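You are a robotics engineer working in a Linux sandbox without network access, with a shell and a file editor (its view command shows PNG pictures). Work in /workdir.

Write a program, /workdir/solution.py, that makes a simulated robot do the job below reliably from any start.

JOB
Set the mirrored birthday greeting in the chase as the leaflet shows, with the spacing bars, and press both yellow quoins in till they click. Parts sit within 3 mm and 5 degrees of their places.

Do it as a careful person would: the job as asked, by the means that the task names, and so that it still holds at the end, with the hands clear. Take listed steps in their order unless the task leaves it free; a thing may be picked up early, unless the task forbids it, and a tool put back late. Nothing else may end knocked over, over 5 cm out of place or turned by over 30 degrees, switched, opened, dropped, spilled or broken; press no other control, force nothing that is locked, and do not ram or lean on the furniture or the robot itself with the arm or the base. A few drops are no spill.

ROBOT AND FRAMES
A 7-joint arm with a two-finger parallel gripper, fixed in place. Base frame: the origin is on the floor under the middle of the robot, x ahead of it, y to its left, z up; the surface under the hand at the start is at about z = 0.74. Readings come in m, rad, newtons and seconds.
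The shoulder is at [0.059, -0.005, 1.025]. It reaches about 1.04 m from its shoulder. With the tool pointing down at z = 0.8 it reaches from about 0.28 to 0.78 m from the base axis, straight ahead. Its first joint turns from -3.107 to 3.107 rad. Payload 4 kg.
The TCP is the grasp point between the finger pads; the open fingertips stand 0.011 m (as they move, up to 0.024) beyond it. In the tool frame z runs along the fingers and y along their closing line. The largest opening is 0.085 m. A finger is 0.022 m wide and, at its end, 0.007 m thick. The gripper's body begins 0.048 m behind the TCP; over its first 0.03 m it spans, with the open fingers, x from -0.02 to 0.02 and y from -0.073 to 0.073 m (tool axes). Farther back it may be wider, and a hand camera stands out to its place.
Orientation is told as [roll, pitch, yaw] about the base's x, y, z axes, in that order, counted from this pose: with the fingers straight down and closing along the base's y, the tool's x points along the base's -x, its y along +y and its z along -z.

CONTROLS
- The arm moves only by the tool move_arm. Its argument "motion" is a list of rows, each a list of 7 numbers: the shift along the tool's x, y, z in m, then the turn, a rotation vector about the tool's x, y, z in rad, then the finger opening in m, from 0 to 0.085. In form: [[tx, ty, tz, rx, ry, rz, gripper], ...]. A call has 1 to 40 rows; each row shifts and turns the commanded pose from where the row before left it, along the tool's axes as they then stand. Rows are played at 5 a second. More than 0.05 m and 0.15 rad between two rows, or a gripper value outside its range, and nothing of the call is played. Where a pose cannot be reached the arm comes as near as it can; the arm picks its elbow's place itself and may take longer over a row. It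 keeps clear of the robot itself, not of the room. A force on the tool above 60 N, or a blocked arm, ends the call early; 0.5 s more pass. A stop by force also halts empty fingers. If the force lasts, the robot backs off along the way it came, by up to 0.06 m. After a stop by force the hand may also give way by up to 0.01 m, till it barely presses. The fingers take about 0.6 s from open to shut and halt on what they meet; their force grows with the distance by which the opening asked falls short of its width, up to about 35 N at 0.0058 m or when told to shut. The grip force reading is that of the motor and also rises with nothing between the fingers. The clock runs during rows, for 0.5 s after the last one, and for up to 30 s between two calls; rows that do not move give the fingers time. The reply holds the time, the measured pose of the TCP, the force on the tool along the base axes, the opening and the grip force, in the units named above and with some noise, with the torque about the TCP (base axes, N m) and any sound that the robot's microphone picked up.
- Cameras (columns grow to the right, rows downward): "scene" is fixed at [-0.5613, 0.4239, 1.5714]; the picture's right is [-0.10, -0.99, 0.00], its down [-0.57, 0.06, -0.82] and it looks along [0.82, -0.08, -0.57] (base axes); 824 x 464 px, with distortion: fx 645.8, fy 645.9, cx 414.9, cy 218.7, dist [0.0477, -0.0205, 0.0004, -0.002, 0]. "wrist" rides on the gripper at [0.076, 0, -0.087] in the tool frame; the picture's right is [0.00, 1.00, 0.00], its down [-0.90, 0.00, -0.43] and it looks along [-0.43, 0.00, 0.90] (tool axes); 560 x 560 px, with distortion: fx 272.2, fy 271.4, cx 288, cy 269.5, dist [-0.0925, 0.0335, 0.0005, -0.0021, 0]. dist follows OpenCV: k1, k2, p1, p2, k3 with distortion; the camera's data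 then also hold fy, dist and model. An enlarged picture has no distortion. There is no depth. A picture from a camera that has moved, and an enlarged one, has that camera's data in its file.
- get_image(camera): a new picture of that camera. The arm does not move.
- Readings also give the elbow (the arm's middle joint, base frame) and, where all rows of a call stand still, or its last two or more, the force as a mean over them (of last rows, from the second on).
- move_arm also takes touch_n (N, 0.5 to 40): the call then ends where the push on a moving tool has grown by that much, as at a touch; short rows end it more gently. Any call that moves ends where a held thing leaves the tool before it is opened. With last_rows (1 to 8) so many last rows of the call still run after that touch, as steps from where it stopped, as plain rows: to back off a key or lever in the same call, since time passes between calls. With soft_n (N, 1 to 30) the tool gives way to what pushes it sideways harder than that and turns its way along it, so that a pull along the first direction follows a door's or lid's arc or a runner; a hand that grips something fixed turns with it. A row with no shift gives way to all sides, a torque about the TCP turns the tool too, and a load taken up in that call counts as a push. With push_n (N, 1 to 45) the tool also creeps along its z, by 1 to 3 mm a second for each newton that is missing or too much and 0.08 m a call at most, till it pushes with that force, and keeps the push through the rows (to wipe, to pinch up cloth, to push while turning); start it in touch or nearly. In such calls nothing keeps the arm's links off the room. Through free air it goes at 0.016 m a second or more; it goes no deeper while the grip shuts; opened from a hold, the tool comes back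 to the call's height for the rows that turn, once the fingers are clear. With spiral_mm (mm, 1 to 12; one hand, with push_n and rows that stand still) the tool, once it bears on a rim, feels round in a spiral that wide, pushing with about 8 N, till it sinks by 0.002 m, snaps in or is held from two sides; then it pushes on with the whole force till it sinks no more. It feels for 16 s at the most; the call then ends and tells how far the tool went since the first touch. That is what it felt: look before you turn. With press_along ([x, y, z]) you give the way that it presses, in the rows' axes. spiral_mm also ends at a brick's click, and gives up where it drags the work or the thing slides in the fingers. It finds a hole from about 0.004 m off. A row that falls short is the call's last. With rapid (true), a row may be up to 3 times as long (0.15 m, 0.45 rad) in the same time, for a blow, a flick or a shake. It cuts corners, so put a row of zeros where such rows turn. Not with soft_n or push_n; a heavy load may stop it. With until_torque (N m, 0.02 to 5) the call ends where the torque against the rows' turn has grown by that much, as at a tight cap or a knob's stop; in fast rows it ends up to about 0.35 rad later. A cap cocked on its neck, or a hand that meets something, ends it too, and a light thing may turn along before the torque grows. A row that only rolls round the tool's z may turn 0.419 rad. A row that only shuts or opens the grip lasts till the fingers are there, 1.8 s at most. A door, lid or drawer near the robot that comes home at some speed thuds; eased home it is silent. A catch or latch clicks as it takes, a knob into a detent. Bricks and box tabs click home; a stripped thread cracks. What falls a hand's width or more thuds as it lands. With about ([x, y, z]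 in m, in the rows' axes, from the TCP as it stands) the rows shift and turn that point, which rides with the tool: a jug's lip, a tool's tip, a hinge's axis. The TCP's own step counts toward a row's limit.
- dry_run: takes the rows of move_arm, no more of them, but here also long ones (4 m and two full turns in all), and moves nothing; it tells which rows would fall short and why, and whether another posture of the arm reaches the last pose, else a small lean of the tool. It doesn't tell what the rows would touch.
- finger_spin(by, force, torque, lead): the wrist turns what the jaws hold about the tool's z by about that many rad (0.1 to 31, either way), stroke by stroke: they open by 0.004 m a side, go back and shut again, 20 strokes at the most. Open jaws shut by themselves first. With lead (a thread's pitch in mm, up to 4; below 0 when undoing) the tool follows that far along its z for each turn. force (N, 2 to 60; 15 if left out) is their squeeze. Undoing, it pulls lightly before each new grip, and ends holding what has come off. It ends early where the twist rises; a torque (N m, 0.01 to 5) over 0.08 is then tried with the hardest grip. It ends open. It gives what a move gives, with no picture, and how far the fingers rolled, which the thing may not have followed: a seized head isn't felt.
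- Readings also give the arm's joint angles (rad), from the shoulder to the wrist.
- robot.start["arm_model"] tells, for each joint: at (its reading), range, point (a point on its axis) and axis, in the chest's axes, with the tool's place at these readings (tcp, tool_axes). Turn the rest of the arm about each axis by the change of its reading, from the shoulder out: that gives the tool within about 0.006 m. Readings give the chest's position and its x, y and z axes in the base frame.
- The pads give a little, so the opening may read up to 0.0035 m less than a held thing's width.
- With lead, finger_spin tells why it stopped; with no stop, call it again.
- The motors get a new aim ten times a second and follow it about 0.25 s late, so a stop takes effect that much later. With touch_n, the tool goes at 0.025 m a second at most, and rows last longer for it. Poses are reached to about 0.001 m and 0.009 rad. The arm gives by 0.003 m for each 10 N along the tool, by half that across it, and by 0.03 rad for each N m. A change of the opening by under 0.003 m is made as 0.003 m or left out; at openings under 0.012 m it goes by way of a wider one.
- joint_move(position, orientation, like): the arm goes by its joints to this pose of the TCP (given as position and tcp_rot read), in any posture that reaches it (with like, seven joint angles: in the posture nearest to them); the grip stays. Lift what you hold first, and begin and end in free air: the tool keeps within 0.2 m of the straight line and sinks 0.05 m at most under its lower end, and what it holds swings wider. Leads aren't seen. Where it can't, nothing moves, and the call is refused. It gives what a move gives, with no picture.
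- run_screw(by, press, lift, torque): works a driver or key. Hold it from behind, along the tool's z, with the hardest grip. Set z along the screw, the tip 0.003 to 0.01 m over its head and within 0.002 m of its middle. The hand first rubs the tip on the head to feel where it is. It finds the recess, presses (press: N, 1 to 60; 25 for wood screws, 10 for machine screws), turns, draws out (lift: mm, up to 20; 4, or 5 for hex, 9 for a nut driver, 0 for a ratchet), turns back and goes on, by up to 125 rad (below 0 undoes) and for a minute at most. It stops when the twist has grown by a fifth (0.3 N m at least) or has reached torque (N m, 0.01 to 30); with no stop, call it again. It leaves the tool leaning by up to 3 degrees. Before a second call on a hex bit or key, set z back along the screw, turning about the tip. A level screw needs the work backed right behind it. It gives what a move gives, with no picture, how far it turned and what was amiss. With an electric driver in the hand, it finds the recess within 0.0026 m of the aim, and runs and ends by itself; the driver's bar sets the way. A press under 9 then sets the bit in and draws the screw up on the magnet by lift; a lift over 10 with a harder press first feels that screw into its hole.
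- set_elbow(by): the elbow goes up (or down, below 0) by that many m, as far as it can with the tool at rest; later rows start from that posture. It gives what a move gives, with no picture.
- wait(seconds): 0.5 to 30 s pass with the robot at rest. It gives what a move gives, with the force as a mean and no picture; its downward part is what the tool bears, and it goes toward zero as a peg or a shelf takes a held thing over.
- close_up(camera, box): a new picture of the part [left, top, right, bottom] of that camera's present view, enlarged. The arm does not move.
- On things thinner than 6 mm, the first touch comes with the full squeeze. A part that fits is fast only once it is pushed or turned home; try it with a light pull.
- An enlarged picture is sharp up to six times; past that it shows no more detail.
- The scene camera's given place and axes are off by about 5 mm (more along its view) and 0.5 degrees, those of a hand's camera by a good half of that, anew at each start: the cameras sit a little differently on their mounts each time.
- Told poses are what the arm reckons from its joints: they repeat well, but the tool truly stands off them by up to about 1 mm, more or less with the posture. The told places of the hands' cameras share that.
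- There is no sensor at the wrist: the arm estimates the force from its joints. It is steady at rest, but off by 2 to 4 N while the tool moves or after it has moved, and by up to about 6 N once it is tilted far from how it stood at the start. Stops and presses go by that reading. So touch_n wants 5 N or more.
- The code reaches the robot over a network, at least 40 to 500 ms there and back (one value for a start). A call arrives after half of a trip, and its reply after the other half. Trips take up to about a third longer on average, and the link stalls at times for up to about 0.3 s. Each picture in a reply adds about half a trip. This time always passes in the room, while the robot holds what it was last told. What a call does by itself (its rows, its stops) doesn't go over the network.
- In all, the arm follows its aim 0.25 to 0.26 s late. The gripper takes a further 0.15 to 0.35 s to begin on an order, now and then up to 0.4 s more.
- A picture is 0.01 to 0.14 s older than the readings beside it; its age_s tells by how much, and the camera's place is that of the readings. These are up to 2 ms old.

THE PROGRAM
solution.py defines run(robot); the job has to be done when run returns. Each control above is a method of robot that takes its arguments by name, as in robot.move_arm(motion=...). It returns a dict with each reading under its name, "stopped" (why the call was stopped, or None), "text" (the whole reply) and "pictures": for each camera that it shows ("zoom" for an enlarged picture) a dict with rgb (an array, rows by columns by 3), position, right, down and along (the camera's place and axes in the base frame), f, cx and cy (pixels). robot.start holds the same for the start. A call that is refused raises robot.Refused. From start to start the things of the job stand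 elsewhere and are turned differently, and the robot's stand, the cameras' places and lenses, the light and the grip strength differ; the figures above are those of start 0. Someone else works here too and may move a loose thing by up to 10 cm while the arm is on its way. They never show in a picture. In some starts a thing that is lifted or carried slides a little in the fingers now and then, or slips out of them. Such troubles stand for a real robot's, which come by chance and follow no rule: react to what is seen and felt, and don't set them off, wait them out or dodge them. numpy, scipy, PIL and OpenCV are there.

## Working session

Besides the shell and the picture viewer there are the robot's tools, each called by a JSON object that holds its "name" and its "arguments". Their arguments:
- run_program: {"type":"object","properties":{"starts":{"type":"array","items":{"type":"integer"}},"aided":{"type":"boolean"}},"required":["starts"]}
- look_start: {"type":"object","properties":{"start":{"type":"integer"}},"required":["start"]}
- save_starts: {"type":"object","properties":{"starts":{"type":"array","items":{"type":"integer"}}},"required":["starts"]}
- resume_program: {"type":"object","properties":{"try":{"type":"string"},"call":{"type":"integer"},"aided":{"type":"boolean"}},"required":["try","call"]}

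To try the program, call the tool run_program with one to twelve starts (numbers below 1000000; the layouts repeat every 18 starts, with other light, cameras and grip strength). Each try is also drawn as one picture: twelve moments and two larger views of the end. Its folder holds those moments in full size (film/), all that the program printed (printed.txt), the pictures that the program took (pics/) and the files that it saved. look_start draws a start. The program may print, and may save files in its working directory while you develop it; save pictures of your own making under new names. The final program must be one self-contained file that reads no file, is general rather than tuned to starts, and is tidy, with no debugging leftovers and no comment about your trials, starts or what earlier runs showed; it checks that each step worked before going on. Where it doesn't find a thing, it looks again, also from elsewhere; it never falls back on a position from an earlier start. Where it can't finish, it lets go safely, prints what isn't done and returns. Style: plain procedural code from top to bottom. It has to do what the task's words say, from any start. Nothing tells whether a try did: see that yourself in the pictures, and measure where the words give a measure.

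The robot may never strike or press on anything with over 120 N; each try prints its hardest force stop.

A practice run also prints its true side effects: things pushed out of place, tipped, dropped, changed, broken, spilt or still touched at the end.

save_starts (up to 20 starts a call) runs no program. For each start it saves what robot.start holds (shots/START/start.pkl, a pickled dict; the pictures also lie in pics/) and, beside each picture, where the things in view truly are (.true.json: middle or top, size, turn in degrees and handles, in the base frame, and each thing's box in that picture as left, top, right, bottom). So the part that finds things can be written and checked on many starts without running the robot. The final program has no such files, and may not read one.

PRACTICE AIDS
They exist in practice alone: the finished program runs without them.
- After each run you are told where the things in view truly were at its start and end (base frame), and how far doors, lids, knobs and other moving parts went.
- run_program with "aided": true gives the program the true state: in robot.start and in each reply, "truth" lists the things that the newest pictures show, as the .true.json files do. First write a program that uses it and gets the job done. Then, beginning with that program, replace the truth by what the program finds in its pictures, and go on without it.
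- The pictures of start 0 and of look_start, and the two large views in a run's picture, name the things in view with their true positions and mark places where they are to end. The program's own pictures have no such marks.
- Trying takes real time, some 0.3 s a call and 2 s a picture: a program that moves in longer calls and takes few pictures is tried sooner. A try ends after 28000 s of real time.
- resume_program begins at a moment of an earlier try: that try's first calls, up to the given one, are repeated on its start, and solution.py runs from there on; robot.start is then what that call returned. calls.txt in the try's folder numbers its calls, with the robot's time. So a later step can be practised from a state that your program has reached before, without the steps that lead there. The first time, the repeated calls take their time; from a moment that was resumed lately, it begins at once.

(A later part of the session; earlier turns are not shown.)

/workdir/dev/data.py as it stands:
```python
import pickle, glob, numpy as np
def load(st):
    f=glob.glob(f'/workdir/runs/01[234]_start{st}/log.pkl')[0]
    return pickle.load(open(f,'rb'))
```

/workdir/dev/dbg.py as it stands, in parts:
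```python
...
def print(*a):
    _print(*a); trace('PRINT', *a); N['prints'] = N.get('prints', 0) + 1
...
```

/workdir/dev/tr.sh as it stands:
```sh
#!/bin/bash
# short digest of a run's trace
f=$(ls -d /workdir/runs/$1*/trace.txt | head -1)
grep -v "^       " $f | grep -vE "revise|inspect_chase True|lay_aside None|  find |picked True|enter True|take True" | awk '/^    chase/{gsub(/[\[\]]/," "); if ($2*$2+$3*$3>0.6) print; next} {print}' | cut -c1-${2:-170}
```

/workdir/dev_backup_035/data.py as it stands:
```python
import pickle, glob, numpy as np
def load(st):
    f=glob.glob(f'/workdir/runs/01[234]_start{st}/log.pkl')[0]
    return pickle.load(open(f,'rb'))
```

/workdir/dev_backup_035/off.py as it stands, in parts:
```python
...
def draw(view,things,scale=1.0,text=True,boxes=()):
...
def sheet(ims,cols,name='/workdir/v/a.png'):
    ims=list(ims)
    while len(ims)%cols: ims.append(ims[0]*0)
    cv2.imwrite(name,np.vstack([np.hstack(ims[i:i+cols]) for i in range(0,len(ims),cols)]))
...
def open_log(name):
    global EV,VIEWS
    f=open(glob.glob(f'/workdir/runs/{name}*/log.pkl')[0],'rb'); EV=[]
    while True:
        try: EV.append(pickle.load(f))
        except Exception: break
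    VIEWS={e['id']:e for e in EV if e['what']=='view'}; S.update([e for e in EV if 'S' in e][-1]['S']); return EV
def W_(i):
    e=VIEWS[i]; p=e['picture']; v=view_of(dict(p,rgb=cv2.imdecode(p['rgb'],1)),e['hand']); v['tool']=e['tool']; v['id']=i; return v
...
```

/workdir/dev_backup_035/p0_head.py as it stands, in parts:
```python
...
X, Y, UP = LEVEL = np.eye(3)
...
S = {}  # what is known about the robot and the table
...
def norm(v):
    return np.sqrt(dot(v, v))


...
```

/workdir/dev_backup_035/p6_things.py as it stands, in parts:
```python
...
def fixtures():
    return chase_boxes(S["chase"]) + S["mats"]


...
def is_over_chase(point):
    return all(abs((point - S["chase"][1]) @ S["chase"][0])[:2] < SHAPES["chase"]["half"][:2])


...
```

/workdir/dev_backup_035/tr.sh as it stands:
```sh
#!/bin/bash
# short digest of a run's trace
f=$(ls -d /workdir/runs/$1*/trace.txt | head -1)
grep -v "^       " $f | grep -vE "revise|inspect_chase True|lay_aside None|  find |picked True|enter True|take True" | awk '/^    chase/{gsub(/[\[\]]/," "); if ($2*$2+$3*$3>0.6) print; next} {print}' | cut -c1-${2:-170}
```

View /workdir/v/a.png

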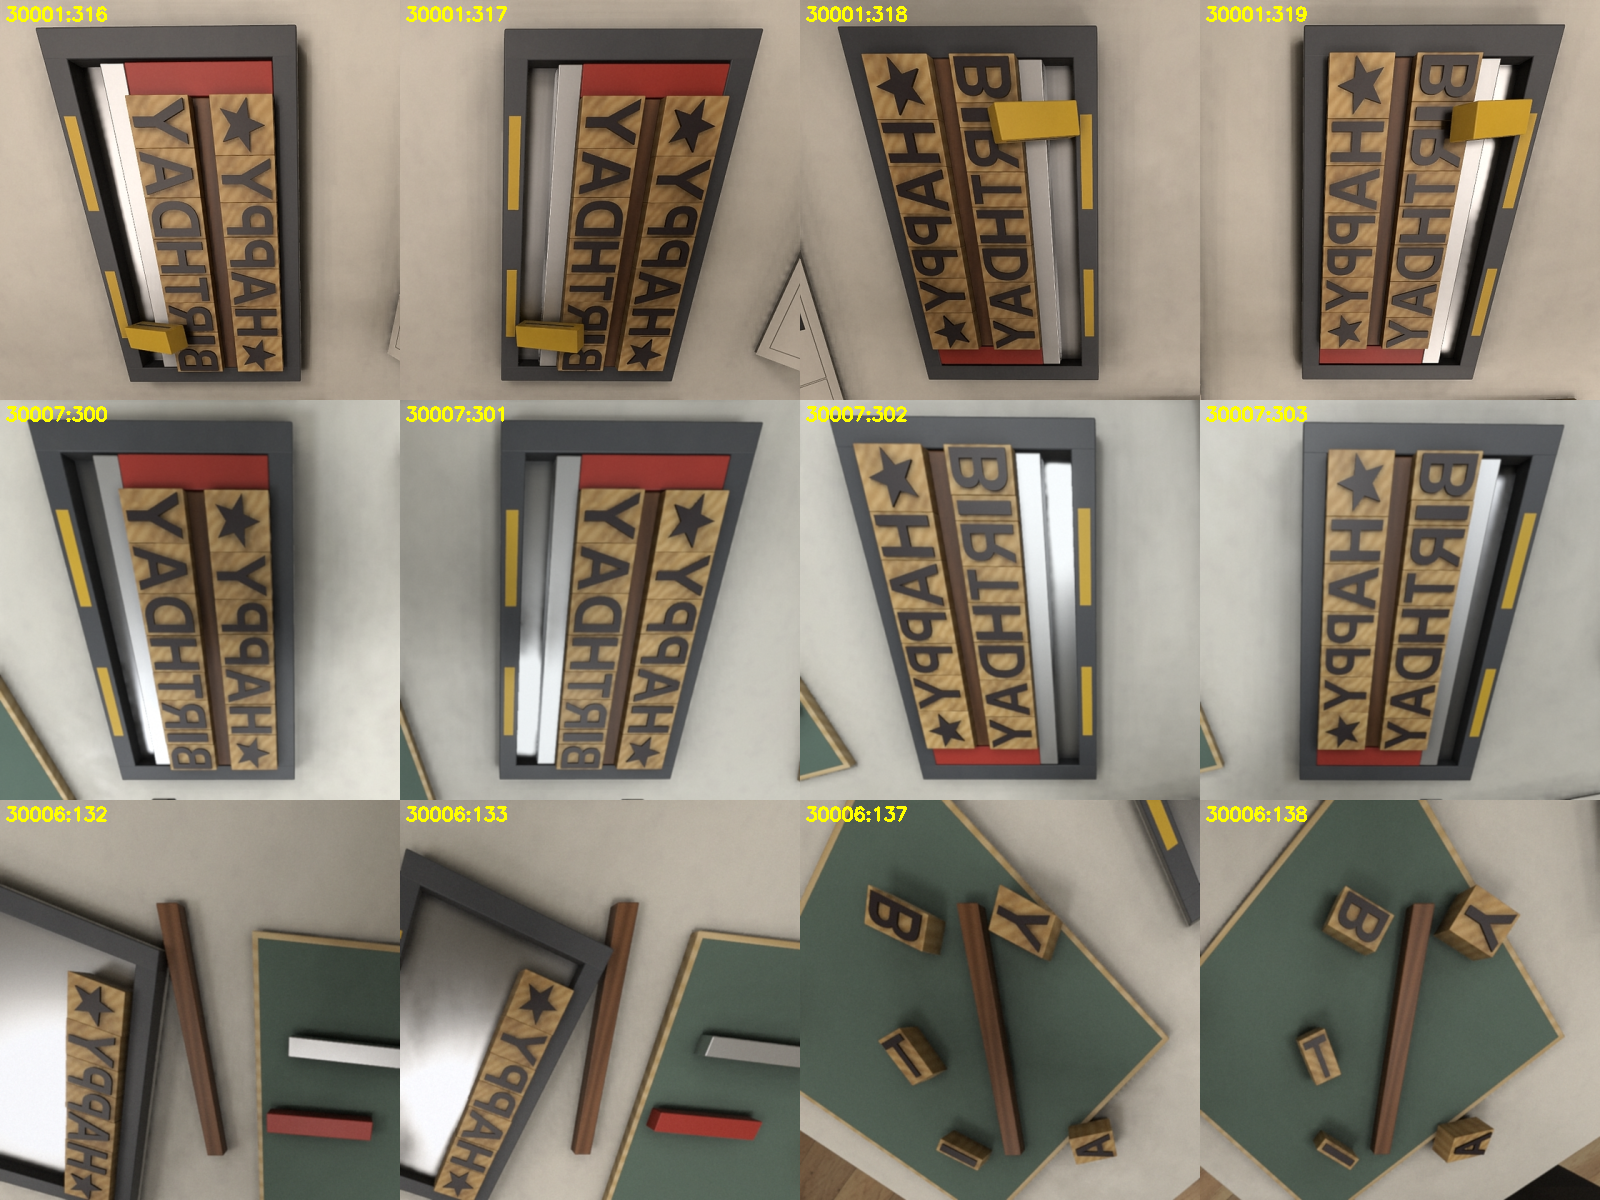

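```bash
cd /workdir/dev; cat > t45.py <<'E'
exec(open('/workdir/dev/off.py').read())
def outside(p): return min(norm(np.maximum(abs((p-b[1])@b[0])-b[2],0)[:2]) for b in fixtures())
LAY=pickle.load(open('layouts.pkl','rb')); LAY=list(LAY.values()) if isinstance(LAY,dict) else LAY
m=[]
for st in LAY:
    S.update(st['S'] if 'S' in st else st); m.append(round(1e3*max(outside(t['pose'][1]) for t in S['things'] if t['merit']>0.5)))
print('max outside',m)
open_log('037_start30001'); seen=[]; ims=[]
R=[e for e in EV if e['what']=='revise' and e['call']>1104]
for a,e in zip(R,R[1:]):
    S.update(e['S'])
    for t in S['things']:
        if not is_over_chase(t['pose'][1]) and all(norm(t['pose'][1]-p)>0.02 for p in seen):
            seen.append(t['pose'][1])
            if len(seen)<22: print(a['ids'],t['kind'],round(t['merit'],2),t['pose'][1]-S['table']*UP,round(outside(t['pose'][1]),2))
            if len(ims)<8 and t['kind']!='quoin' and a['ids']: v=W_(a['ids'][-1]); ims.append(cv2.resize(draw(v,[t],1),(400,400)))
sheet(ims,4)
E
python3 t45.py;  ./tr.sh 037_start30000 150 | awk '/slot 7 /{f=1} f' | grep -E "STEP.*(brown|red)|bro|red:" | cut -c1-130 | head -40
```

```text
max outside [58, 49, 24, 49, 58, 62, 41, 54, 48, 46, 34, 49, 47, 51, 47, 23, 55, 53]
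[320, 321] Y 0.24 [ 0.5  -0.15  0.01] 0.21
[320, 321] quoin 0.54 [0.49 0.1  0.01] 0.05
[320, 321] D 0.23 [0.53 0.25 0.03] 0.0
[322, 323] I 0.31 [-0.01  0.63  0.01] 0.08
[322, 323] I 0.24 [0.04 0.77 0.01] 0.14
[328, 329, 330, 331] I 0.22 [ 0.5  -0.03  0.01] 0.13
[334, 335] I 0.25 [ 0.45 -0.    0.02] 0.15
[334, 335] I 0.23 [ 0.52 -0.07  0.02] 0.15
[338, 339] I 0.25 [ 0.41 -0.12  0.02] 0.26
[342, 343] I 0.28 [ 0.46 -0.02  0.01] 0.16
[342, 343] I 0.23 [0.41 0.02 0.01] 0.16
[356, 357] I 0.22 [0.54 0.28 0.02] 0.01
[368, 369] I 0.26 [ 0.53 -0.12  0.  ] 0.17
[372, 373] I 0.32 [ 0.58 -0.12  0.  ] 0.15
[372, 373] I 0.27 [ 0.45 -0.24  0.01] 0.32
[372, 373] I 0.21 [ 0.49 -0.06  0.01] 0.16
[382, 383] I 0.26 [ 0.46 -0.31  0.01] 0.37
[386, 387] I 0.32 [ 0.54 -0.27  0.01] 0.31
[389, 390] I 0.36 [0.18 0.3  0.03] 0.14
[389, 390] I 0.35 [0.08 0.41 0.03] 0.13
[407, 408] I 0.28 [ 0.41 -0.11  0.01] 0.25
STEP 19 call 453 slot 7 brown bar None None cpu 52
  examine bro:0.57 at(770.5,113.7,16.8) y143.2 t0
  pick bro:0.57 at(770.5,113.7,16.8) y143.2 t0 lean 0 w 12 open 30 askew 0 tip [20.  0. -3.]
STEP 20 call 507 slot 7 brown bar bro:0.63 in(4.8,-0.9,3.0) y-0.1 t0 [ -4.21 -16.69   0.  ] cpu 62
STEP 37 call 819 slot 7 brown bar None None cpu 104
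STEP 38 call 842 slot 7 brown bar None None cpu 114
  examine bro:0.82 in(7.7,15.8,2.0) y0.7 t90
STEP 39 call 874 slot 7 brown bar None None cpu 122
  examine bro:0.66 in(9.0,16.6,2.0) y-0.5 t90
STEP 40 call 889 slot 7 brown bar bro:0.57 in(-2.7,15.2,3.2) y0.1 t180 [-11.76  -0.6    0.07] cpu 126
STEP 41 call 921 slot 7 brown bar bro:0.76 in(-2.9,15.1,3.0) y0.1 t180 [-11.92  -0.6    0.  ] cpu 131
STEP 42 call 941 slot 7 brown bar bro:0.74 in(-2.5,15.0,3.0) y0.0 t180 [-11.55  -0.69   0.  ] cpu 135
STEP 43 call 970 slot 7 brown bar bro:0.79 in(-2.9,15.1,3.0) y0.0 t180 [-11.94  -0.51   0.  ] cpu 139
STEP 44 call 990 slot 7 brown bar bro:0.77 in(-3.0,15.1,3.0) y0.0 t180 [-11.95  -0.56   0.  ] cpu 141
STEP 45 call 1002 slot 7 brown bar bro:0.77 in(-3.0,15.1,3.0) y0.0 t180 [-11.95  -0.56   0.  ] cpu 142
STEP 46 call 1022 slot 7 brown bar bro:0.77 in(-3.0,15.1,3.0) y0.0 t180 [-11.95  -0.56   0.  ] cpu 145
STEP 47 call 1034 slot 7 brown bar bro:0.77 in(-3.0,15.1,3.0) y0.0 t180 [-11.95  -0.56   0.  ] cpu 146
STEP 48 call 1047 slot 7 brown bar bro:0.77 in(-3.0,15.1,3.0) y0.0 t180 [-11.95  -0.56   0.  ] cpu 148
STEP 49 call 1059 slot 7 brown bar bro:0.77 in(-3.0,15.1,3.0) y0.0 t180 [-11.95  -0.56   0.  ] cpu 150
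STEP 50 call 1077 slot 7 brown bar bro:0.77 in(-3.0,15.1,3.0) y0.0 t180 [-11.95  -0.56   0.  ] cpu 152
STEP 51 call 1089 slot 7 brown bar bro:0.77 in(-3.0,15.1,3.0) y0.0 t180 [-11.95  -0.56   0.  ] cpu 153
  examine red:0.77 at(601.9,153.2,15.9) y-156.5 t178
  pick red:0.77 at(601.9,153.2,15.9) y-156.5 t178 lean 2 w 16 open 34 askew 0 tip [ 0. 38.  1.]
STEP 52 call 1133 slot 7 brown bar bro:0.77 in(-3.0,15.1,3.0) y0.0 t180 [-11.95  -0.56   0.  ] cpu 160
  examine red:0.81 at(591.8,82.3,16.5) y-89.7 t180
  pick red:0.81 at(591.8,82.3,16.5) y-89.7 t180 lean 0 w 16 open 34 askew 0 tip [ 0. 38.  1.]
STEP 53 call 1146 slot 7 brown bar bro:0.77 in(-3.0,15.1,3.0) y0.0 t180 [-11.95  -0.56   0.  ] cpu 162
  examine red:0.74 at(579.0,99.0,16.9) y-79.3 t180
  pick red:0.74 at(579.0,99.0,16.9) y-79.3 t180 lean 0 w 16 open 34 askew 0 tip [ 0. 38.  1.]
STEP 54 call 1167 slot 7 brown bar bro:0.77 in(-3.0,15.1,3.0) y0.0 t180 [-11.95  -0.56   0.  ] cpu 166
  examine red:0.73 at(514.3,161.6,7.5) y94.4 t1
  pick red:0.73 at(514.3,161.6,7.5) y94.4 t1 lean 1 w 16 open 28 askew 0 tip [  0.  -38.    0.5]
STEP 56 call 1224 slot 7 brown bar bro:0.77 in(-3.0,15.1,3.0) y0.0 t180 [-11.95  -0.56   0.  ] cpu 174
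STEP 57 call 1237 slot 7 brown bar bro:0.77 in(-3.0,15.1,3.0) y0.0 t180 [-11.95  -0.56   0.  ] cpu 175
  examine red:0.75 at(591.1,81.7,16.7) y-90.1 t1
  pick red:0.75 at(591.1,81.7,16.7) y-90.1 t1 lean 1 w 16 open 34 askew 0 tip [  0. -38.  -1.]
STEP 58 call 1249 slot 7 brown bar bro:0.77 in(-3.0,15.1,3.0) y0.0 t180 [-11.95  -0.56   0.  ] cpu 178
  examine red:0.70 at(587.0,94.6,17.7) y112.9 t90
  pick red:0.70 at(587.0,94.6,17.7) y112.9 t90 lean 0 w 14 open 32 askew 0 tip [ -1.5 -20.    0. ]
STEP 59 call 1267 slot 7 brown bar bro:0.77 in(-3.0,15.1,3.0) y0.0 t180 [-11.95  -0.56   0.  ] cpu 180
```

View /workdir/v/a.png

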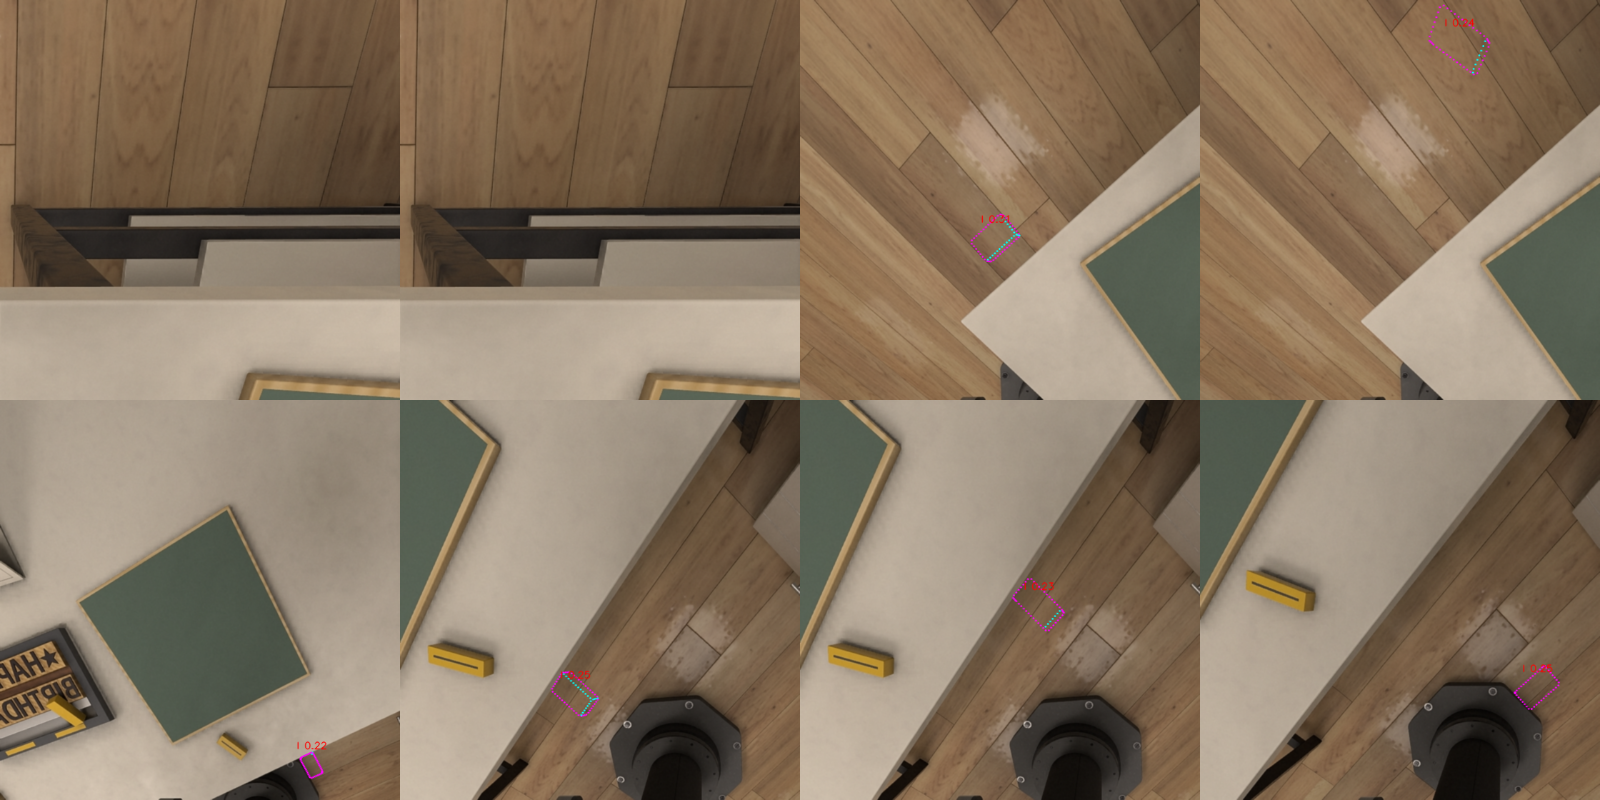

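```bash
cd /workdir/dev && ls && wc -l p[0-9]_*.py && cat p0_head.py p2_vision.py
```

```text
cal.pkl
data.py
dbg.py
e1.py
e10.py
e11.py
e12.py
e13.py
e14.py
e15.py
e16.py
e17.py
e18.py
e19.py
e2.py
e20.py
e3.py
e4.py
e5.py
e6.py
e7.py
e8.py
e9.py
ed.py
fin.py
j.py
j_bars.py
j_collect.py
j_drag.py
j_drop.py
j_probe.py
j_stop.py
layouts.pkl
mk.sh
mont.py
off.py
old
p0_head.py
p2_vision.py
p3_search.py
p4_arm.py
p5_look.py
p6_things.py
p7_grip.py
p8_set.py
p9_run.py
sheet35.py
t10.py
t11.py
t12.py
t13.py
t14.py
t15.py
t16.py
t17.py
t18.py
t19.py
t2.py
t20.py
t21.py
t22.py
t23.py
t24.py
t25.py
t26.py
t27.py
t28.py
t29.py
t3.py
t30.py
t31.py
t32.py
t33.py
t34.py
t35.py
t36.py
t4.py
t40.py
t41.py
t42.py
t43.py
t44.py
t45.py
t5.py
t6.py
t7.py
t8.py
t9.py
tr.sh
  279 p0_head.py
  222 p2_vision.py
  281 p3_search.py
  210 p4_arm.py
  129 p5_look.py
  167 p6_things.py
  216 p7_grip.py
  342 p8_set.py
   50 p9_run.py
 1896 total
"""Sets the mirrored greeting "HAPPY BIRTHDAY" in the printer's chase and locks it with the quoins.

Lengths are in metres unless marked MM.  A pose is (R, p): axes as columns and a position, in the base
frame.  A box is (R, centre, half sizes).  The frame of the chase has its origin in the middle of the
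chase, z up and the yellow marks on the -y wall; every part has those same axes when it is in place.
"""
from functools import lru_cache
from itertools import combinations, product, takewhile

import cv2
import numpy as np
from scipy.spatial.transform import Rotation

MM = 0.001
X, Y, UP = LEVEL = np.eye(3)
NO_SHIFT = LEVEL, np.zeros(3)
S = {}  # what is known about the robot and the table


# ---------------------------------------------------------------- geometry

def turn(vector):
    return cv2.Rodrigues(np.asarray(vector, float))[0]


def turn_vector(R):
    return Rotation.from_matrix(R).as_rotvec()


def about_z(angle):
    return turn(angle * UP)


def dot(a, b):
    return np.einsum("...i,...i", a, b)


def norm(v):
    return np.sqrt(dot(v, v))


def unit(v):
    return v / np.maximum(norm(v), 1e-12)[..., None]


def wrap(angle):
    return (angle + np.pi) % (2 * np.pi) - np.pi


def ramp(value, zero, one):
    return np.minimum(np.maximum((value - zero) / (one - zero), 0), 1)


def either_way(*values):
    return [0] + [sign * value for value in values for sign in (1, -1)]


def level_shifts(*steps):
    """A square grid of shifts, the shortest first."""
    return sorted(np.array(list(product(either_way(*steps), either_way(*steps), [0]))), key=norm)


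def turn_between(a, b):
    axis = np.cross(a, b)
    return turn(unit(axis) * np.arctan2(norm(axis), a @ b))


def joined(outer, inner):
    return outer[0] @ inner[0], outer[1] + outer[0] @ inner[1]


def inverse(pose):
    return pose[0].T, -pose[1] @ pose[0]


def shifted(pose, shift):
    return pose[0], pose[1] + shift


def box_between(pose, low, high):
    low, high = np.minimum(low, high), np.maximum(low, high)
    return pose[0], pose[1] + pose[0] @ (low + high) / 2, (high - low) / 2


def stacked(boxes):
    return [np.array(column) for column in zip(*boxes)]


def gaps(boxes, others):
    """Table of the distances between two lists of boxes, by separating axes; below 0 they overlap."""
    (A, a, half_a), (B, b, half_b) = stacked(boxes), stacked(others)
    between = b[None] - a[:, None]
    table = np.maximum(
        (abs(between @ A) - half_a[:, None]).max(-1) - norm(half_b)[None],
        (abs(between.swapaxes(0, 1) @ B) - half_b[:, None]).max(-1).T - norm(half_a)[:, None])
    i, j = np.nonzero(table < 0.03)
    rows_a, rows_b = A[i].swapaxes(1, 2), B[j].swapaxes(1, 2)
    crossed = np.cross(rows_a[:, :, None], rows_b[:, None]).reshape(-1, 9, 3)
    axes = np.concatenate([rows_a, rows_b, unit(crossed + 1e-6 * rows_a[:, :1])], axis=1)
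    table[i, j] = (abs(axes @ between[i, j, :, None]) - abs(axes @ A[i]) @ half_a[i, :, None]
                   - abs(axes @ B[j]) @ half_b[j, :, None]).max((1, 2), initial=-1.0)
    return table


def hidden(points, eye, boxes):
    """Which points lie behind one of the boxes, seen from the eye."""
    R, centre, half = stacked(boxes)
    start = np.einsum("bi,bij->jb", eye - centre, R)[..., None]
    rays = R.transpose(2, 0, 1) @ (points - eye).T + 1e-12
    a, b = (-half.T[..., None] - start) / rays, (half.T[..., None] - start) / rays
    enter, leave = np.minimum(a, b).max(0), np.maximum(a, b).min(0)
    return ((enter < leave) & (leave > 0) & (enter < 1 - 1.5 * MM / norm(points - eye))).any(0)


def corners_of(box):
    return box[1] + np.array(list(product((-1, 1), repeat=3))) * box[2] @ box[0].T


def bottom(box):
    return box[1][2] - abs(box[0][2]) @ box[2]


# ---------------------------------------------------------------- the kit, as the leaflet shows it

def bowl(x, top, bottom, depth):
    t = np.linspace(0, np.pi, 9)
    return list(zip(x - depth * np.sin(t), (top + bottom + (top - bottom) * np.cos(t)) / 2))


def counter(stem, x, top, bottom, depth):
    return [(stem, top), *bowl(x, top, bottom, depth), (stem, bottom)]


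def both_halves(half):
    return half + [(-x, y) for x, y in half[::-1]]


def oblong(x0, x1, y0, y1):
    return [(x0, y0), (x1, y0), (x1, y1), (x0, y1)]


# Width of the block, outline of the raised letter and its holes, in mm.
TYPE = {
    "*": (30, both_halves([(0, 12.8), (3.4, 3.7), (13.1, 3.3), (5.5, -2.8), (8.1, -12.2), (0, -6.8)])),
    "H": (24, both_halves([(5.2, 3), (5.2, 15), (10.25, 15), (10.25, -15), (5.2, -15), (5.2, -2)])),
    "A": (27, both_halves([(3, 15), (11.75, -15), (7, -15), (4.6, -7.4)]), both_halves([(0, 9.8), (3.4, -2.7)])),
    "Y": (26, both_halves([(0, 2.4), (6.1, 15), (11.25, 15), (2.5, -2.6), (2.5, -15)])),
    "T": (20, both_halves([(8.25, 15), (8.25, 10.2), (2.05, 10.2), (2.05, -15)])),
    "I": (12, oblong(-3.25, 3.25, -15, 15)),
    "D": (25, counter(10.75, 1.2, 15, -15, 11.9), counter(5.9, 1.2, 10.2, -10.2, 6.6)),
    "P": (21, [(8.75, -15), *counter(8.75, -0.8, 15, -4.4, 8)[:-1], (4.3, -4.4), (4.3, -15)],
          counter(4.3, -0.8, 10.1, 0.4, 3.5)),
    "R": (23, [(9.75, -15), *counter(9.75, -0.8, 15, -3.8, 7.7)[:8], (-3.9, -2.8), (-9.75, -15), (-4.8, -15),
               (0.3, -3.8), (5.4, -3.8), (5.4, -15)], counter(5.4, -0.8, 10.1, 1, 3.3)),
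    "B": (22, [*counter(9.25, -1.2, 15, -1.2, 6.9)[:8], (-4.8, 0.8), *counter(9.25, -1.5, 2.2, -15, 7.75)[3:]],
          counter(4.8, -0.6, 10.4, 2.7, 3.2), counter(4.8, -1.2, -1.7, -10.4, 3.7)),
}
ROWS = ("*HAPPY*", "BIRTHDAY")
INSIDE = np.array([98.5, 57.6]) * MM  # half the opening of the chase
FLOOR = 6 * MM                        # its floor, over the table
WALL = 20 * MM                        # top of its walls, over the table
MAT = 9 * MM                          # top of the mats, over the table
RIM, CREASE, MARK, TOP = range(4)     # edges: against the background, within one colour, round a marking, of a top
QUARTER_TURNS = [np.round(R) for R in Rotation.create_group("O").as_matrix()]


def edge_points(a, b):
    count = int(np.clip(round(norm(b - a) / (3 * MM)), 1, 14))
    return a + (np.arange(count)[:, None] + 0.7) / (count + 0.4) * (b - a)


def box_edges(half):
    edges = []
    for along in range(3):
        i, j = (along + 1) % 3, (along + 2) % 3
        for a, b in product((LEVEL[i], -LEVEL[i]), (LEVEL[j], -LEVEL[j])):
            ends = (a + b - LEVEL[along]) * half, (a + b + LEVEL[along]) * half
            edges += [(p, LEVEL[along], [2 * half[j] * a, 2 * half[i] * b], a + b, RIM) for p in edge_points(*ends)]
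    return edges


def top_edges(polygon, height, sort, outward):
    corners = np.c_[polygon, np.full(len(polygon), height)]
    following = np.roll(corners, -1, axis=0)
    sense = (-1 if outward else 1) * np.sign(np.cross(corners, following)[:, 2].sum())
    return [(p, unit(b - a), [UP, UP], sense * np.cross(UP, unit(b - a)), sort)
            for a, b in zip(corners, following) if norm(b - a) > MM for p in edge_points(a, b)]


def face_spots(half, faces):
    """Points spread over faces of a box, and the normals there."""
    ticks = [np.linspace(MM - h, h - MM, int(np.clip(h / MM, 4, 18))) for h in half]
    return stacked((spot, side * LEVEL[axis]) for axis, side in faces
                   for spot in product(*ticks[:axis], [side * half[axis]], *ticks[axis + 1:]))


def on_stamp(points):
    return 128 + 5 * points[..., :2] / MM


def make_shape(size, colour, marks=(), holes=(), lines=(), relief=0.0, either_way=False, shiny=False):
    """A box of one colour with markings on its top.  A shiny one shows its top only: its sides mirror the table."""
    half = np.array(size) * MM / 2
    marks, holes, lines = ([np.array(polygon) * MM for polygon in polygons] for polygons in (marks, holes, lines))
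    edges = top_edges(oblong(-1, 1, -1, 1) * half[:2], half[2], TOP, True) if shiny else box_edges(half)
    for polygons, sort, outward in ((marks, MARK, False), (holes, MARK, True), (lines, CREASE, False)):
        edges += [edge for polygon in polygons for edge in top_edges(polygon, half[2], sort, outward)]
    same = [R for R in QUARTER_TURNS if np.allclose(abs(R) @ half, half)
            and (R[2, 2] > 0 or not (marks or shiny)) and (R[0, 0] > 0 or not marks or either_way)]
    turns = [LEVEL]
    for R in [] if shiny or lines else QUARTER_TURNS:
        if not any(np.allclose(R @ twin, other) for twin in same for other in turns):
            turns.append(R)
    stamp = np.zeros((256, 256), np.float32)
    cv2.fillPoly(stamp, [np.int32(16 * on_stamp(polygon)) for polygon in marks + holes], 1, shift=4)
    shape = dict(zip(("points", "along", "faces", "away", "sort"), stacked(edges)))
    shape.update(zip(("spots", "normals"), face_spots(half, [(2, 1)] if shiny else product(range(3), (-1, 1)))))
    return dict(shape, half=half, colour=colour, drawn=marks + holes + lines, relief=relief * MM, same=same,
                turns=turns, stamp=cv2.GaussianBlur(stamp, (0, 0), 2))


SHAPES = {letter: make_shape((width, 36, 21), "wood", [outer], holes, relief=2, either_way=letter == "I")
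          for letter, (width, outer, *holes) in TYPE.items()}
SHAPES["brown bar"] = make_shape((179, 12, 14), "brown")
SHAPES["red bar"] = make_shape((16, 84, 14), "red")
SHAPES["silver bar"] = make_shape((195, 14, 14), "grey", shiny=True)
SHAPES["quoin"] = make_shape((48, 16, 17), "yellow", [oblong(-19, 19, -1.1, 1.1)], either_way=True)
SHAPES["chase"] = make_shape((225, 143.2, 20), "grey", [oblong(20, 72, -68.1, -61.1), oblong(-72, -20, -68.1, -61.1)],
                             lines=[oblong(-98.5, 98.5, -57.6, 57.6)], relief=0.8)
KIT = [*ROWS[0], "brown bar", *ROWS[1], "red bar", "silver bar", "quoin", "quoin"]  # in the order of setting


def name_of(kind):
    return "star block" if kind == "*" else f"letter {kind}" if kind in TYPE else kind


def body(kind, pose, raised=True):
    half = SHAPES[kind]["half"]
    return box_between(pose, -half, half + raised * SHAPES[kind]["relief"] * UP)


def chase_boxes(pose):
    half = SHAPES["chase"]["half"]
    boxes = [box_between(pose, -half, [*half[:2], FLOOR - half[2]])]
    for side in (-1, 1):
        boxes.append(box_between(pose, [side * INSIDE[0], -half[1], -half[2]], half * [side, 1, 1]))
        boxes.append(box_between(pose, [-half[0], side * INSIDE[1], -half[2]], half * [1, side, 1]))
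    return boxes


# ---------------------------------------------------------------- the hand

DOWN = np.diag([-1.0, 1.0, -1.0])  # tool axes at roll = pitch = yaw = 0
CAMERA_AT = np.array([0.076, 0.0, -0.087])
CAMERA_AXES = np.array([[0, -0.903, -0.43], [1, 0, 0], [0, -0.43, 0.903]])  # right, down and along, as columns
OPEN = 0.085
PAD = 7 * MM


def fingertip(opening):
    """How far the fingertips stand beyond the TCP."""
    return np.sqrt(0.0575 ** 2 - (opening / 2 - 0.0057) ** 2) - 0.033


def finger_boxes(pose, opening):
    """The two pads first, then the brackets and links behind them."""
    tip, inner = fingertip(opening), opening / 2
    pieces = ((0.011, 0.0, PAD, 0.0, 0.038), (0.011, PAD, 0.012, 0.006, 0.02), (0.013, PAD, 0.02, 0.02, 0.04),
              (0.02, 0.0, 0.03, 0.04, 0.07))
    return [box_between(pose, [-wide, side * (inner + y0), tip - z1], [wide, side * (inner + y1), tip - z0])
            for wide, y0, y1, z0, z1 in pieces for side in (-1, 1)]


def hand_boxes(pose, opening):
    return finger_boxes(pose, opening) + [
        box_between(pose, [-0.02, -0.073, -0.078], [0.02, 0.073, -0.048]),
        box_between(pose, [-0.042, -0.062, -0.13], [0.042, 0.062, -0.078]),
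        box_between(pose, [-0.047, -0.047, -0.35], [0.047, 0.047, -0.13]),
        box_between(pose, [0.04, -0.048, -0.13], [0.102, 0.048, -0.076])]


# ---------------------------------------------------------------- pictures

STEPS = np.linspace(-1, 1, 21)


def view_of(picture, hand=()):
    """A picture with its camera, and a mask that leaves out the boxes of the fingers."""
    u, _, v = np.linalg.svd(np.array([picture[key] for key in ("right", "down", "along")]).T)
    told = u @ v, np.array(picture["position"], float)
    image = cv2.GaussianBlur(picture["rgb"].astype(np.float32), (0, 0), 0.7)
    view = {"image": image, "told": told, "pose": joined(told, S["mount"]),
            "f": picture["f"], "centre": np.array([picture["cx"], picture["cy"]])}
    view["mask"] = cv2.erode(uncovered(view, hand), np.ones((5, 5)), borderValue=0)
    return view


def uncovered(view, boxes):
    mask = np.ones(view["image"].shape[:2], np.uint8)
    for box in boxes:
        cv2.fillConvexPoly(mask, cv2.convexHull(np.int32(np.clip(project(view, corners_of(box)), -3000, 3000))), 0)
    return mask


def project(view, points):
    R, eye = view["pose"]
    q = (points - eye) @ R
    return q[..., :2] / np.maximum(q[..., 2:], 1e-3) * view["f"] + view["centre"]


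def framed(view, pixels):
    return sample(view["mask"], pixels if pixels.ndim == 3 else pixels[None]).reshape(pixels.shape[:-1]) > 0


def sample(image, pixels):
    return cv2.remap(image, pixels.astype(np.float32), None, cv2.INTER_LINEAR, borderMode=cv2.BORDER_REPLICATE)


def tint(rgb):
    logs = np.log(rgb + 4)
    return logs[..., :2] - logs[..., 1:]


def table_tint(view):
    """The colour cast of a picture: that of its bright, nearly grey surfaces."""
    light, tints = view["image"].mean(-1), tint(view["image"])
    return np.median(tints[(light > np.percentile(light, 55)) & (abs(tints).max(-1) < 0.2)], axis=0)


def likeness(rgb, colour):
    """How much pixels look like one of the colours of the kit, from 0 to 1, whatever their brightness."""
    tints = tint(rgb) - S["white"].astype(np.float32)
    red, yellow = tints[..., 0], tints[..., 1]
    redder_than_wood = red - 0.05 - 0.35 * yellow
    if colour == "wood":
        return ramp(yellow, 0.07, 0.2) * ramp(yellow, 0.65, 0.52) * ramp(abs(redder_than_wood), 0.16, 0.08)
    if colour == "yellow":
        return ramp(yellow, 0.3, 0.55) * ramp(redder_than_wood, 0.0, -0.06)
    if colour == "red":
        return ramp(red - yellow, 0.2, 0.42)
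    if colour == "brown":
        return ramp(redder_than_wood, 0.04, 0.11) * ramp(yellow, 0.03, 0.11) * ramp(red - yellow, 0.35, 0.22)
    if colour == "green":
        return ramp(red, -0.07, -0.13) * ramp(yellow, -0.08, -0.02)
    return ramp(abs(red), 0.14, 0.07) * ramp(abs(yellow + 0.03), 0.18, 0.1)


def outline(shape, pose, view, boxes):
    """The edge points that a view shows, the way across each edge away from the shape's colour, and their sorts."""
    R, centre = pose
    eye = view["pose"][1]
    rays = unit((eye - centre) @ R - shape["points"])
    widths = dot(shape["faces"], rays[:, None])
    across = unit(np.cross(shape["along"], rays))
    across *= np.sign(dot(across, shape["away"]))[:, None]
    on_box = shape["sort"] == RIM
    crease = on_box & (widths.min(-1) > max(MM, 3 * norm(eye - centre) / view["f"]))
    shown = np.where(on_box, crease | (widths[:, 0] * widths[:, 1] < 0), widths[:, 0] > 0.3)
    raised = (shape["sort"] == MARK) & (dot(rays, shape["away"]) > 0)
    points = (shape["points"] + shape["relief"] * raised[:, None] * UP) @ R.T + centre
    shown &= framed(view, project(view, points))
    if boxes and shown.any():
        shown[shown] = ~hidden(points[shown], eye, boxes)
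    return points[shown], across[shown] @ R.T, np.where(crease, CREASE, shape["sort"])[shown]


def find_edges(shape, pose, view, radius, boxes):
    """Searches across the expected edges.  Gives for each point the offset of the best edge and how well it suits."""
    points, across, sort = outline(shape, pose, view, boxes)
    if len(points) < 4:
        return None
    pixel = norm(view["pose"][1] - pose[1]) / view["f"]
    step = max(radius / 7, 0.5 * pixel)
    middle = project(view, points)
    ends = project(view, points + 10 * step * across) - middle
    rgb = sample(view["image"], middle[:, None] + STEPS[:, None] * ends[:, None])
    slope = norm(rgb[:, 3:-1] - rgb[:, 1:-3]) / (rgb.mean((1, 2))[:, None] + 20)
    own = likeness(rgb, shape["colour"])
    own = np.pad(own, ((0, 0), (2, 2)), mode="edge")
    inside, outside = own[:, :-8], own[:, 8:]
    sort_ = sort[:, None]
    suits = inside * np.where(sort_ == MARK, 1 - outside, np.where(sort_ == CREASE, 0.5 * outside, 1 - 0.6 * outside))
    offsets = np.arange(-8, 9) * step
    best = np.argmax((slope * (0.1 + suits) * np.exp(-0.5 * (offsets / radius) ** 2))[:, 1:-1], axis=1) + 1
    rows = np.arange(len(best))
    for _ in range(2):
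        best = np.clip(best + np.argmax(slope[rows[:, None], best[:, None] + [-1, 0, 1]], axis=1) - 1, 1, 15)
    a, b, c = (slope[rows, best + k] for k in (-1, 0, 1))
    offset = offsets[best] + step * np.clip(0.5 * (a - c) / np.minimum(a - 2 * b + c, -1e-6), -1, 1)
    colour = np.where(sort == MARK, suits[rows, best], inside[rows, best])
    return points, across, offset, ramp(b, 0.02, 0.12) * (0.1 + 0.9 * colour), sort


def edge_equations(shape, pose, view, radius, boxes):
    """Weighted equations for a shift and turn of the shape that would bring its edges onto those seen."""
    found = find_edges(shape, pose, view, radius, boxes)
    if found is None:
        return np.zeros((0, 6)), np.zeros(0)
    points, across, offset, merit, sort = found
    weight = np.sqrt(merit * np.where(sort == CREASE, 0.4, 1) / (1 + (3 * offset / radius) ** 2)) / radius
    return np.c_[across, np.cross(points - pose[1], across)] * weight[:, None], offset * weight


def stiffness(spread, axes=LEVEL):
    return np.kron(np.eye(2), axes.T) / np.array(spread)[:, None]


FREE = stiffness([0.02, 0.02, 0.02, 1, 1, 1])
UPRIGHT = stiffness([0.02, 0.02, 0.02, 1e-4, 1e-4, 1])
LYING = stiffness([0.02, 0.02, 1e-5, 1e-4, 1e-4, 1])
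# How far a fit searches for edges in each of its rounds, in mm.
ROUGH, WIDE, NEAR = (10, 8, 6, 5, 4, 3, 2, 1.4, 1, 1), (4, 4, 3, 3, 2, 2, 1.4, 1, 1), (2.5, 2, 1.4, 1, 0.7, 0.7)


def fit(kind, pose, views, radii, held_by=FREE, boxes=()):
    """Moves a pose until the edges of the shape lie on those in the views; held_by ties it to where it began."""
    (R, centre), boxes = pose, list(boxes)
    for radius in radii:
        rows = [edge_equations(SHAPES[kind], (R, centre), view, radius * MM, boxes) for view in views]
        back = np.r_[pose[1] - centre, turn_vector(pose[0] @ R.T)]
        A = np.vstack([row[0] for row in rows] + [held_by, 2 * FREE])
        b = np.concatenate([row[1] for row in rows] + [held_by @ back, np.zeros(6)])
        change = np.linalg.solve(A.T @ A, A.T @ b)
        R, centre = turn(change[3:]) @ R, centre + change[:3]
    return R, centre


def remount(mount, views):
    S["mount"] = mount
    for view in views:
        view["pose"] = joined(view["told"], mount)


def calibrate(pose, mount, views, radii, held_by):
    """Fits the chase and the mounting of the hand's camera together.  Gives the chase, and keeps the mounting."""
    R, centre = pose
    remount(mount, views)
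    for radius in radii:
        A = [np.c_[held_by, np.zeros((6, 6))], np.c_[np.zeros((6, 6)), stiffness([0.004] * 3 + [0.01] * 3)]]
        b = [held_by @ np.r_[pose[1] - centre, turn_vector(pose[0] @ R.T)],
             -A[1][:, 6:] @ np.r_[mount[1], turn_vector(mount[0])]]
        for view in views:
            rows, wanted = edge_equations(SHAPES["chase"], (R, centre), view, radius * MM, [])
            axes, eye = view["pose"]
            about_eye = rows[:, 3:] + np.cross(centre - eye, rows[:, :3])
            A.append(np.c_[rows, -rows[:, :3] @ axes, -about_eye @ axes])
            b.append(wanted)
        change = np.linalg.lstsq(np.vstack(A), np.concatenate(b), rcond=None)[0]
        R, centre = turn(change[3:6]) @ R, centre + change[:3]
        mount = joined(mount, (turn(change[9:]), change[6:9]))
        remount(mount, views)
    return R, centre


def match(kind, pose, views, boxes=()):
    """The share of the outline and of the markings that the views bear out; the ends of long things count most."""
    shape, borne, total = SHAPES[kind], 0.0, 2.0
    lengthwise, ends = pose[0][:, np.argmax(shape["half"])], 2 if kind == "chase" else "bar" in kind
    for view in views:
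        play = 0.3 * MM + 0.001 * norm(view["pose"][1] - pose[1])
        found = find_edges(shape, pose, view, 1.5 * play, list(boxes))
        if found:
            _, across, offset, merit, sort = found
            weight = np.where(sort == CREASE, 0.3, 1) * (1 + ends * abs(across @ lengthwise))
            borne += weight @ (merit * np.exp(-0.5 * (offset / play) ** 2))
            total += weight.sum()
    return borne / total


def misfit(kind, pose, views, boxes=()):
    """The share of the faces in view that lack the shape's colour, or that have it where the marking should be."""
    shape, (R, centre), wrong, total = SHAPES[kind], pose, 0.0, 1e-9
    for view in views:
        rays = unit((view["pose"][1] - centre) @ R - shape["spots"])
        facing = dot(rays, shape["normals"])
        points = shape["spots"] @ R.T + centre
        pixels = project(view, points)
        shown = (facing > 0.2) & framed(view, pixels)
        if shown.any() and boxes:
            shown[shown] = ~hidden(points[shown], view["pose"][1], boxes)
        if shown.any():
            up_to_relief = shape["relief"] * rays[shown] / np.maximum(rays[shown, 2:], 0.2)
            passed = np.array([shape["spots"][shown] + share * up_to_relief for share in (0, 0.5, 1)])
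            marked = sample(shape["stamp"], on_stamp(passed)).max(0) * (shape["normals"][shown, 2] > 0)
            own = ramp(likeness(sample(view["image"], pixels[None, shown]), shape["colour"])[0], 0.1, 0.5)
            weight = facing[shown] * (2 * marked - 1) ** 2
            wrong += weight @ abs(own + marked - 1)
            total += weight.sum()
    return wrong / total


def roughness(kind, pose, views, boxes):
    """The sharpest step in brightness on the top of a long bar near its ends, where it should be smooth."""
    half, steps = SHAPES[kind]["half"], [0.0]
    for view, end in product(views, (-1, 1)) if half[0] > 0.05 else ():
        points = pose[1] + (half * [end, 0, 1] - end * np.arange(2.5, 22, 0.5)[:, None] * MM * X) @ pose[0].T
        pixels = project(view, points)
        shown = framed(view, pixels) & ~(hidden(points, view["pose"][1], boxes) if boxes else np.False_)
        light = np.log(sample(view["image"], pixels[None])[0].mean(-1) + 10)
        steps.append(np.max(abs(light[4:] - light[:-4]) * shown[4:] * shown[:-4]))
    return max(steps)
```

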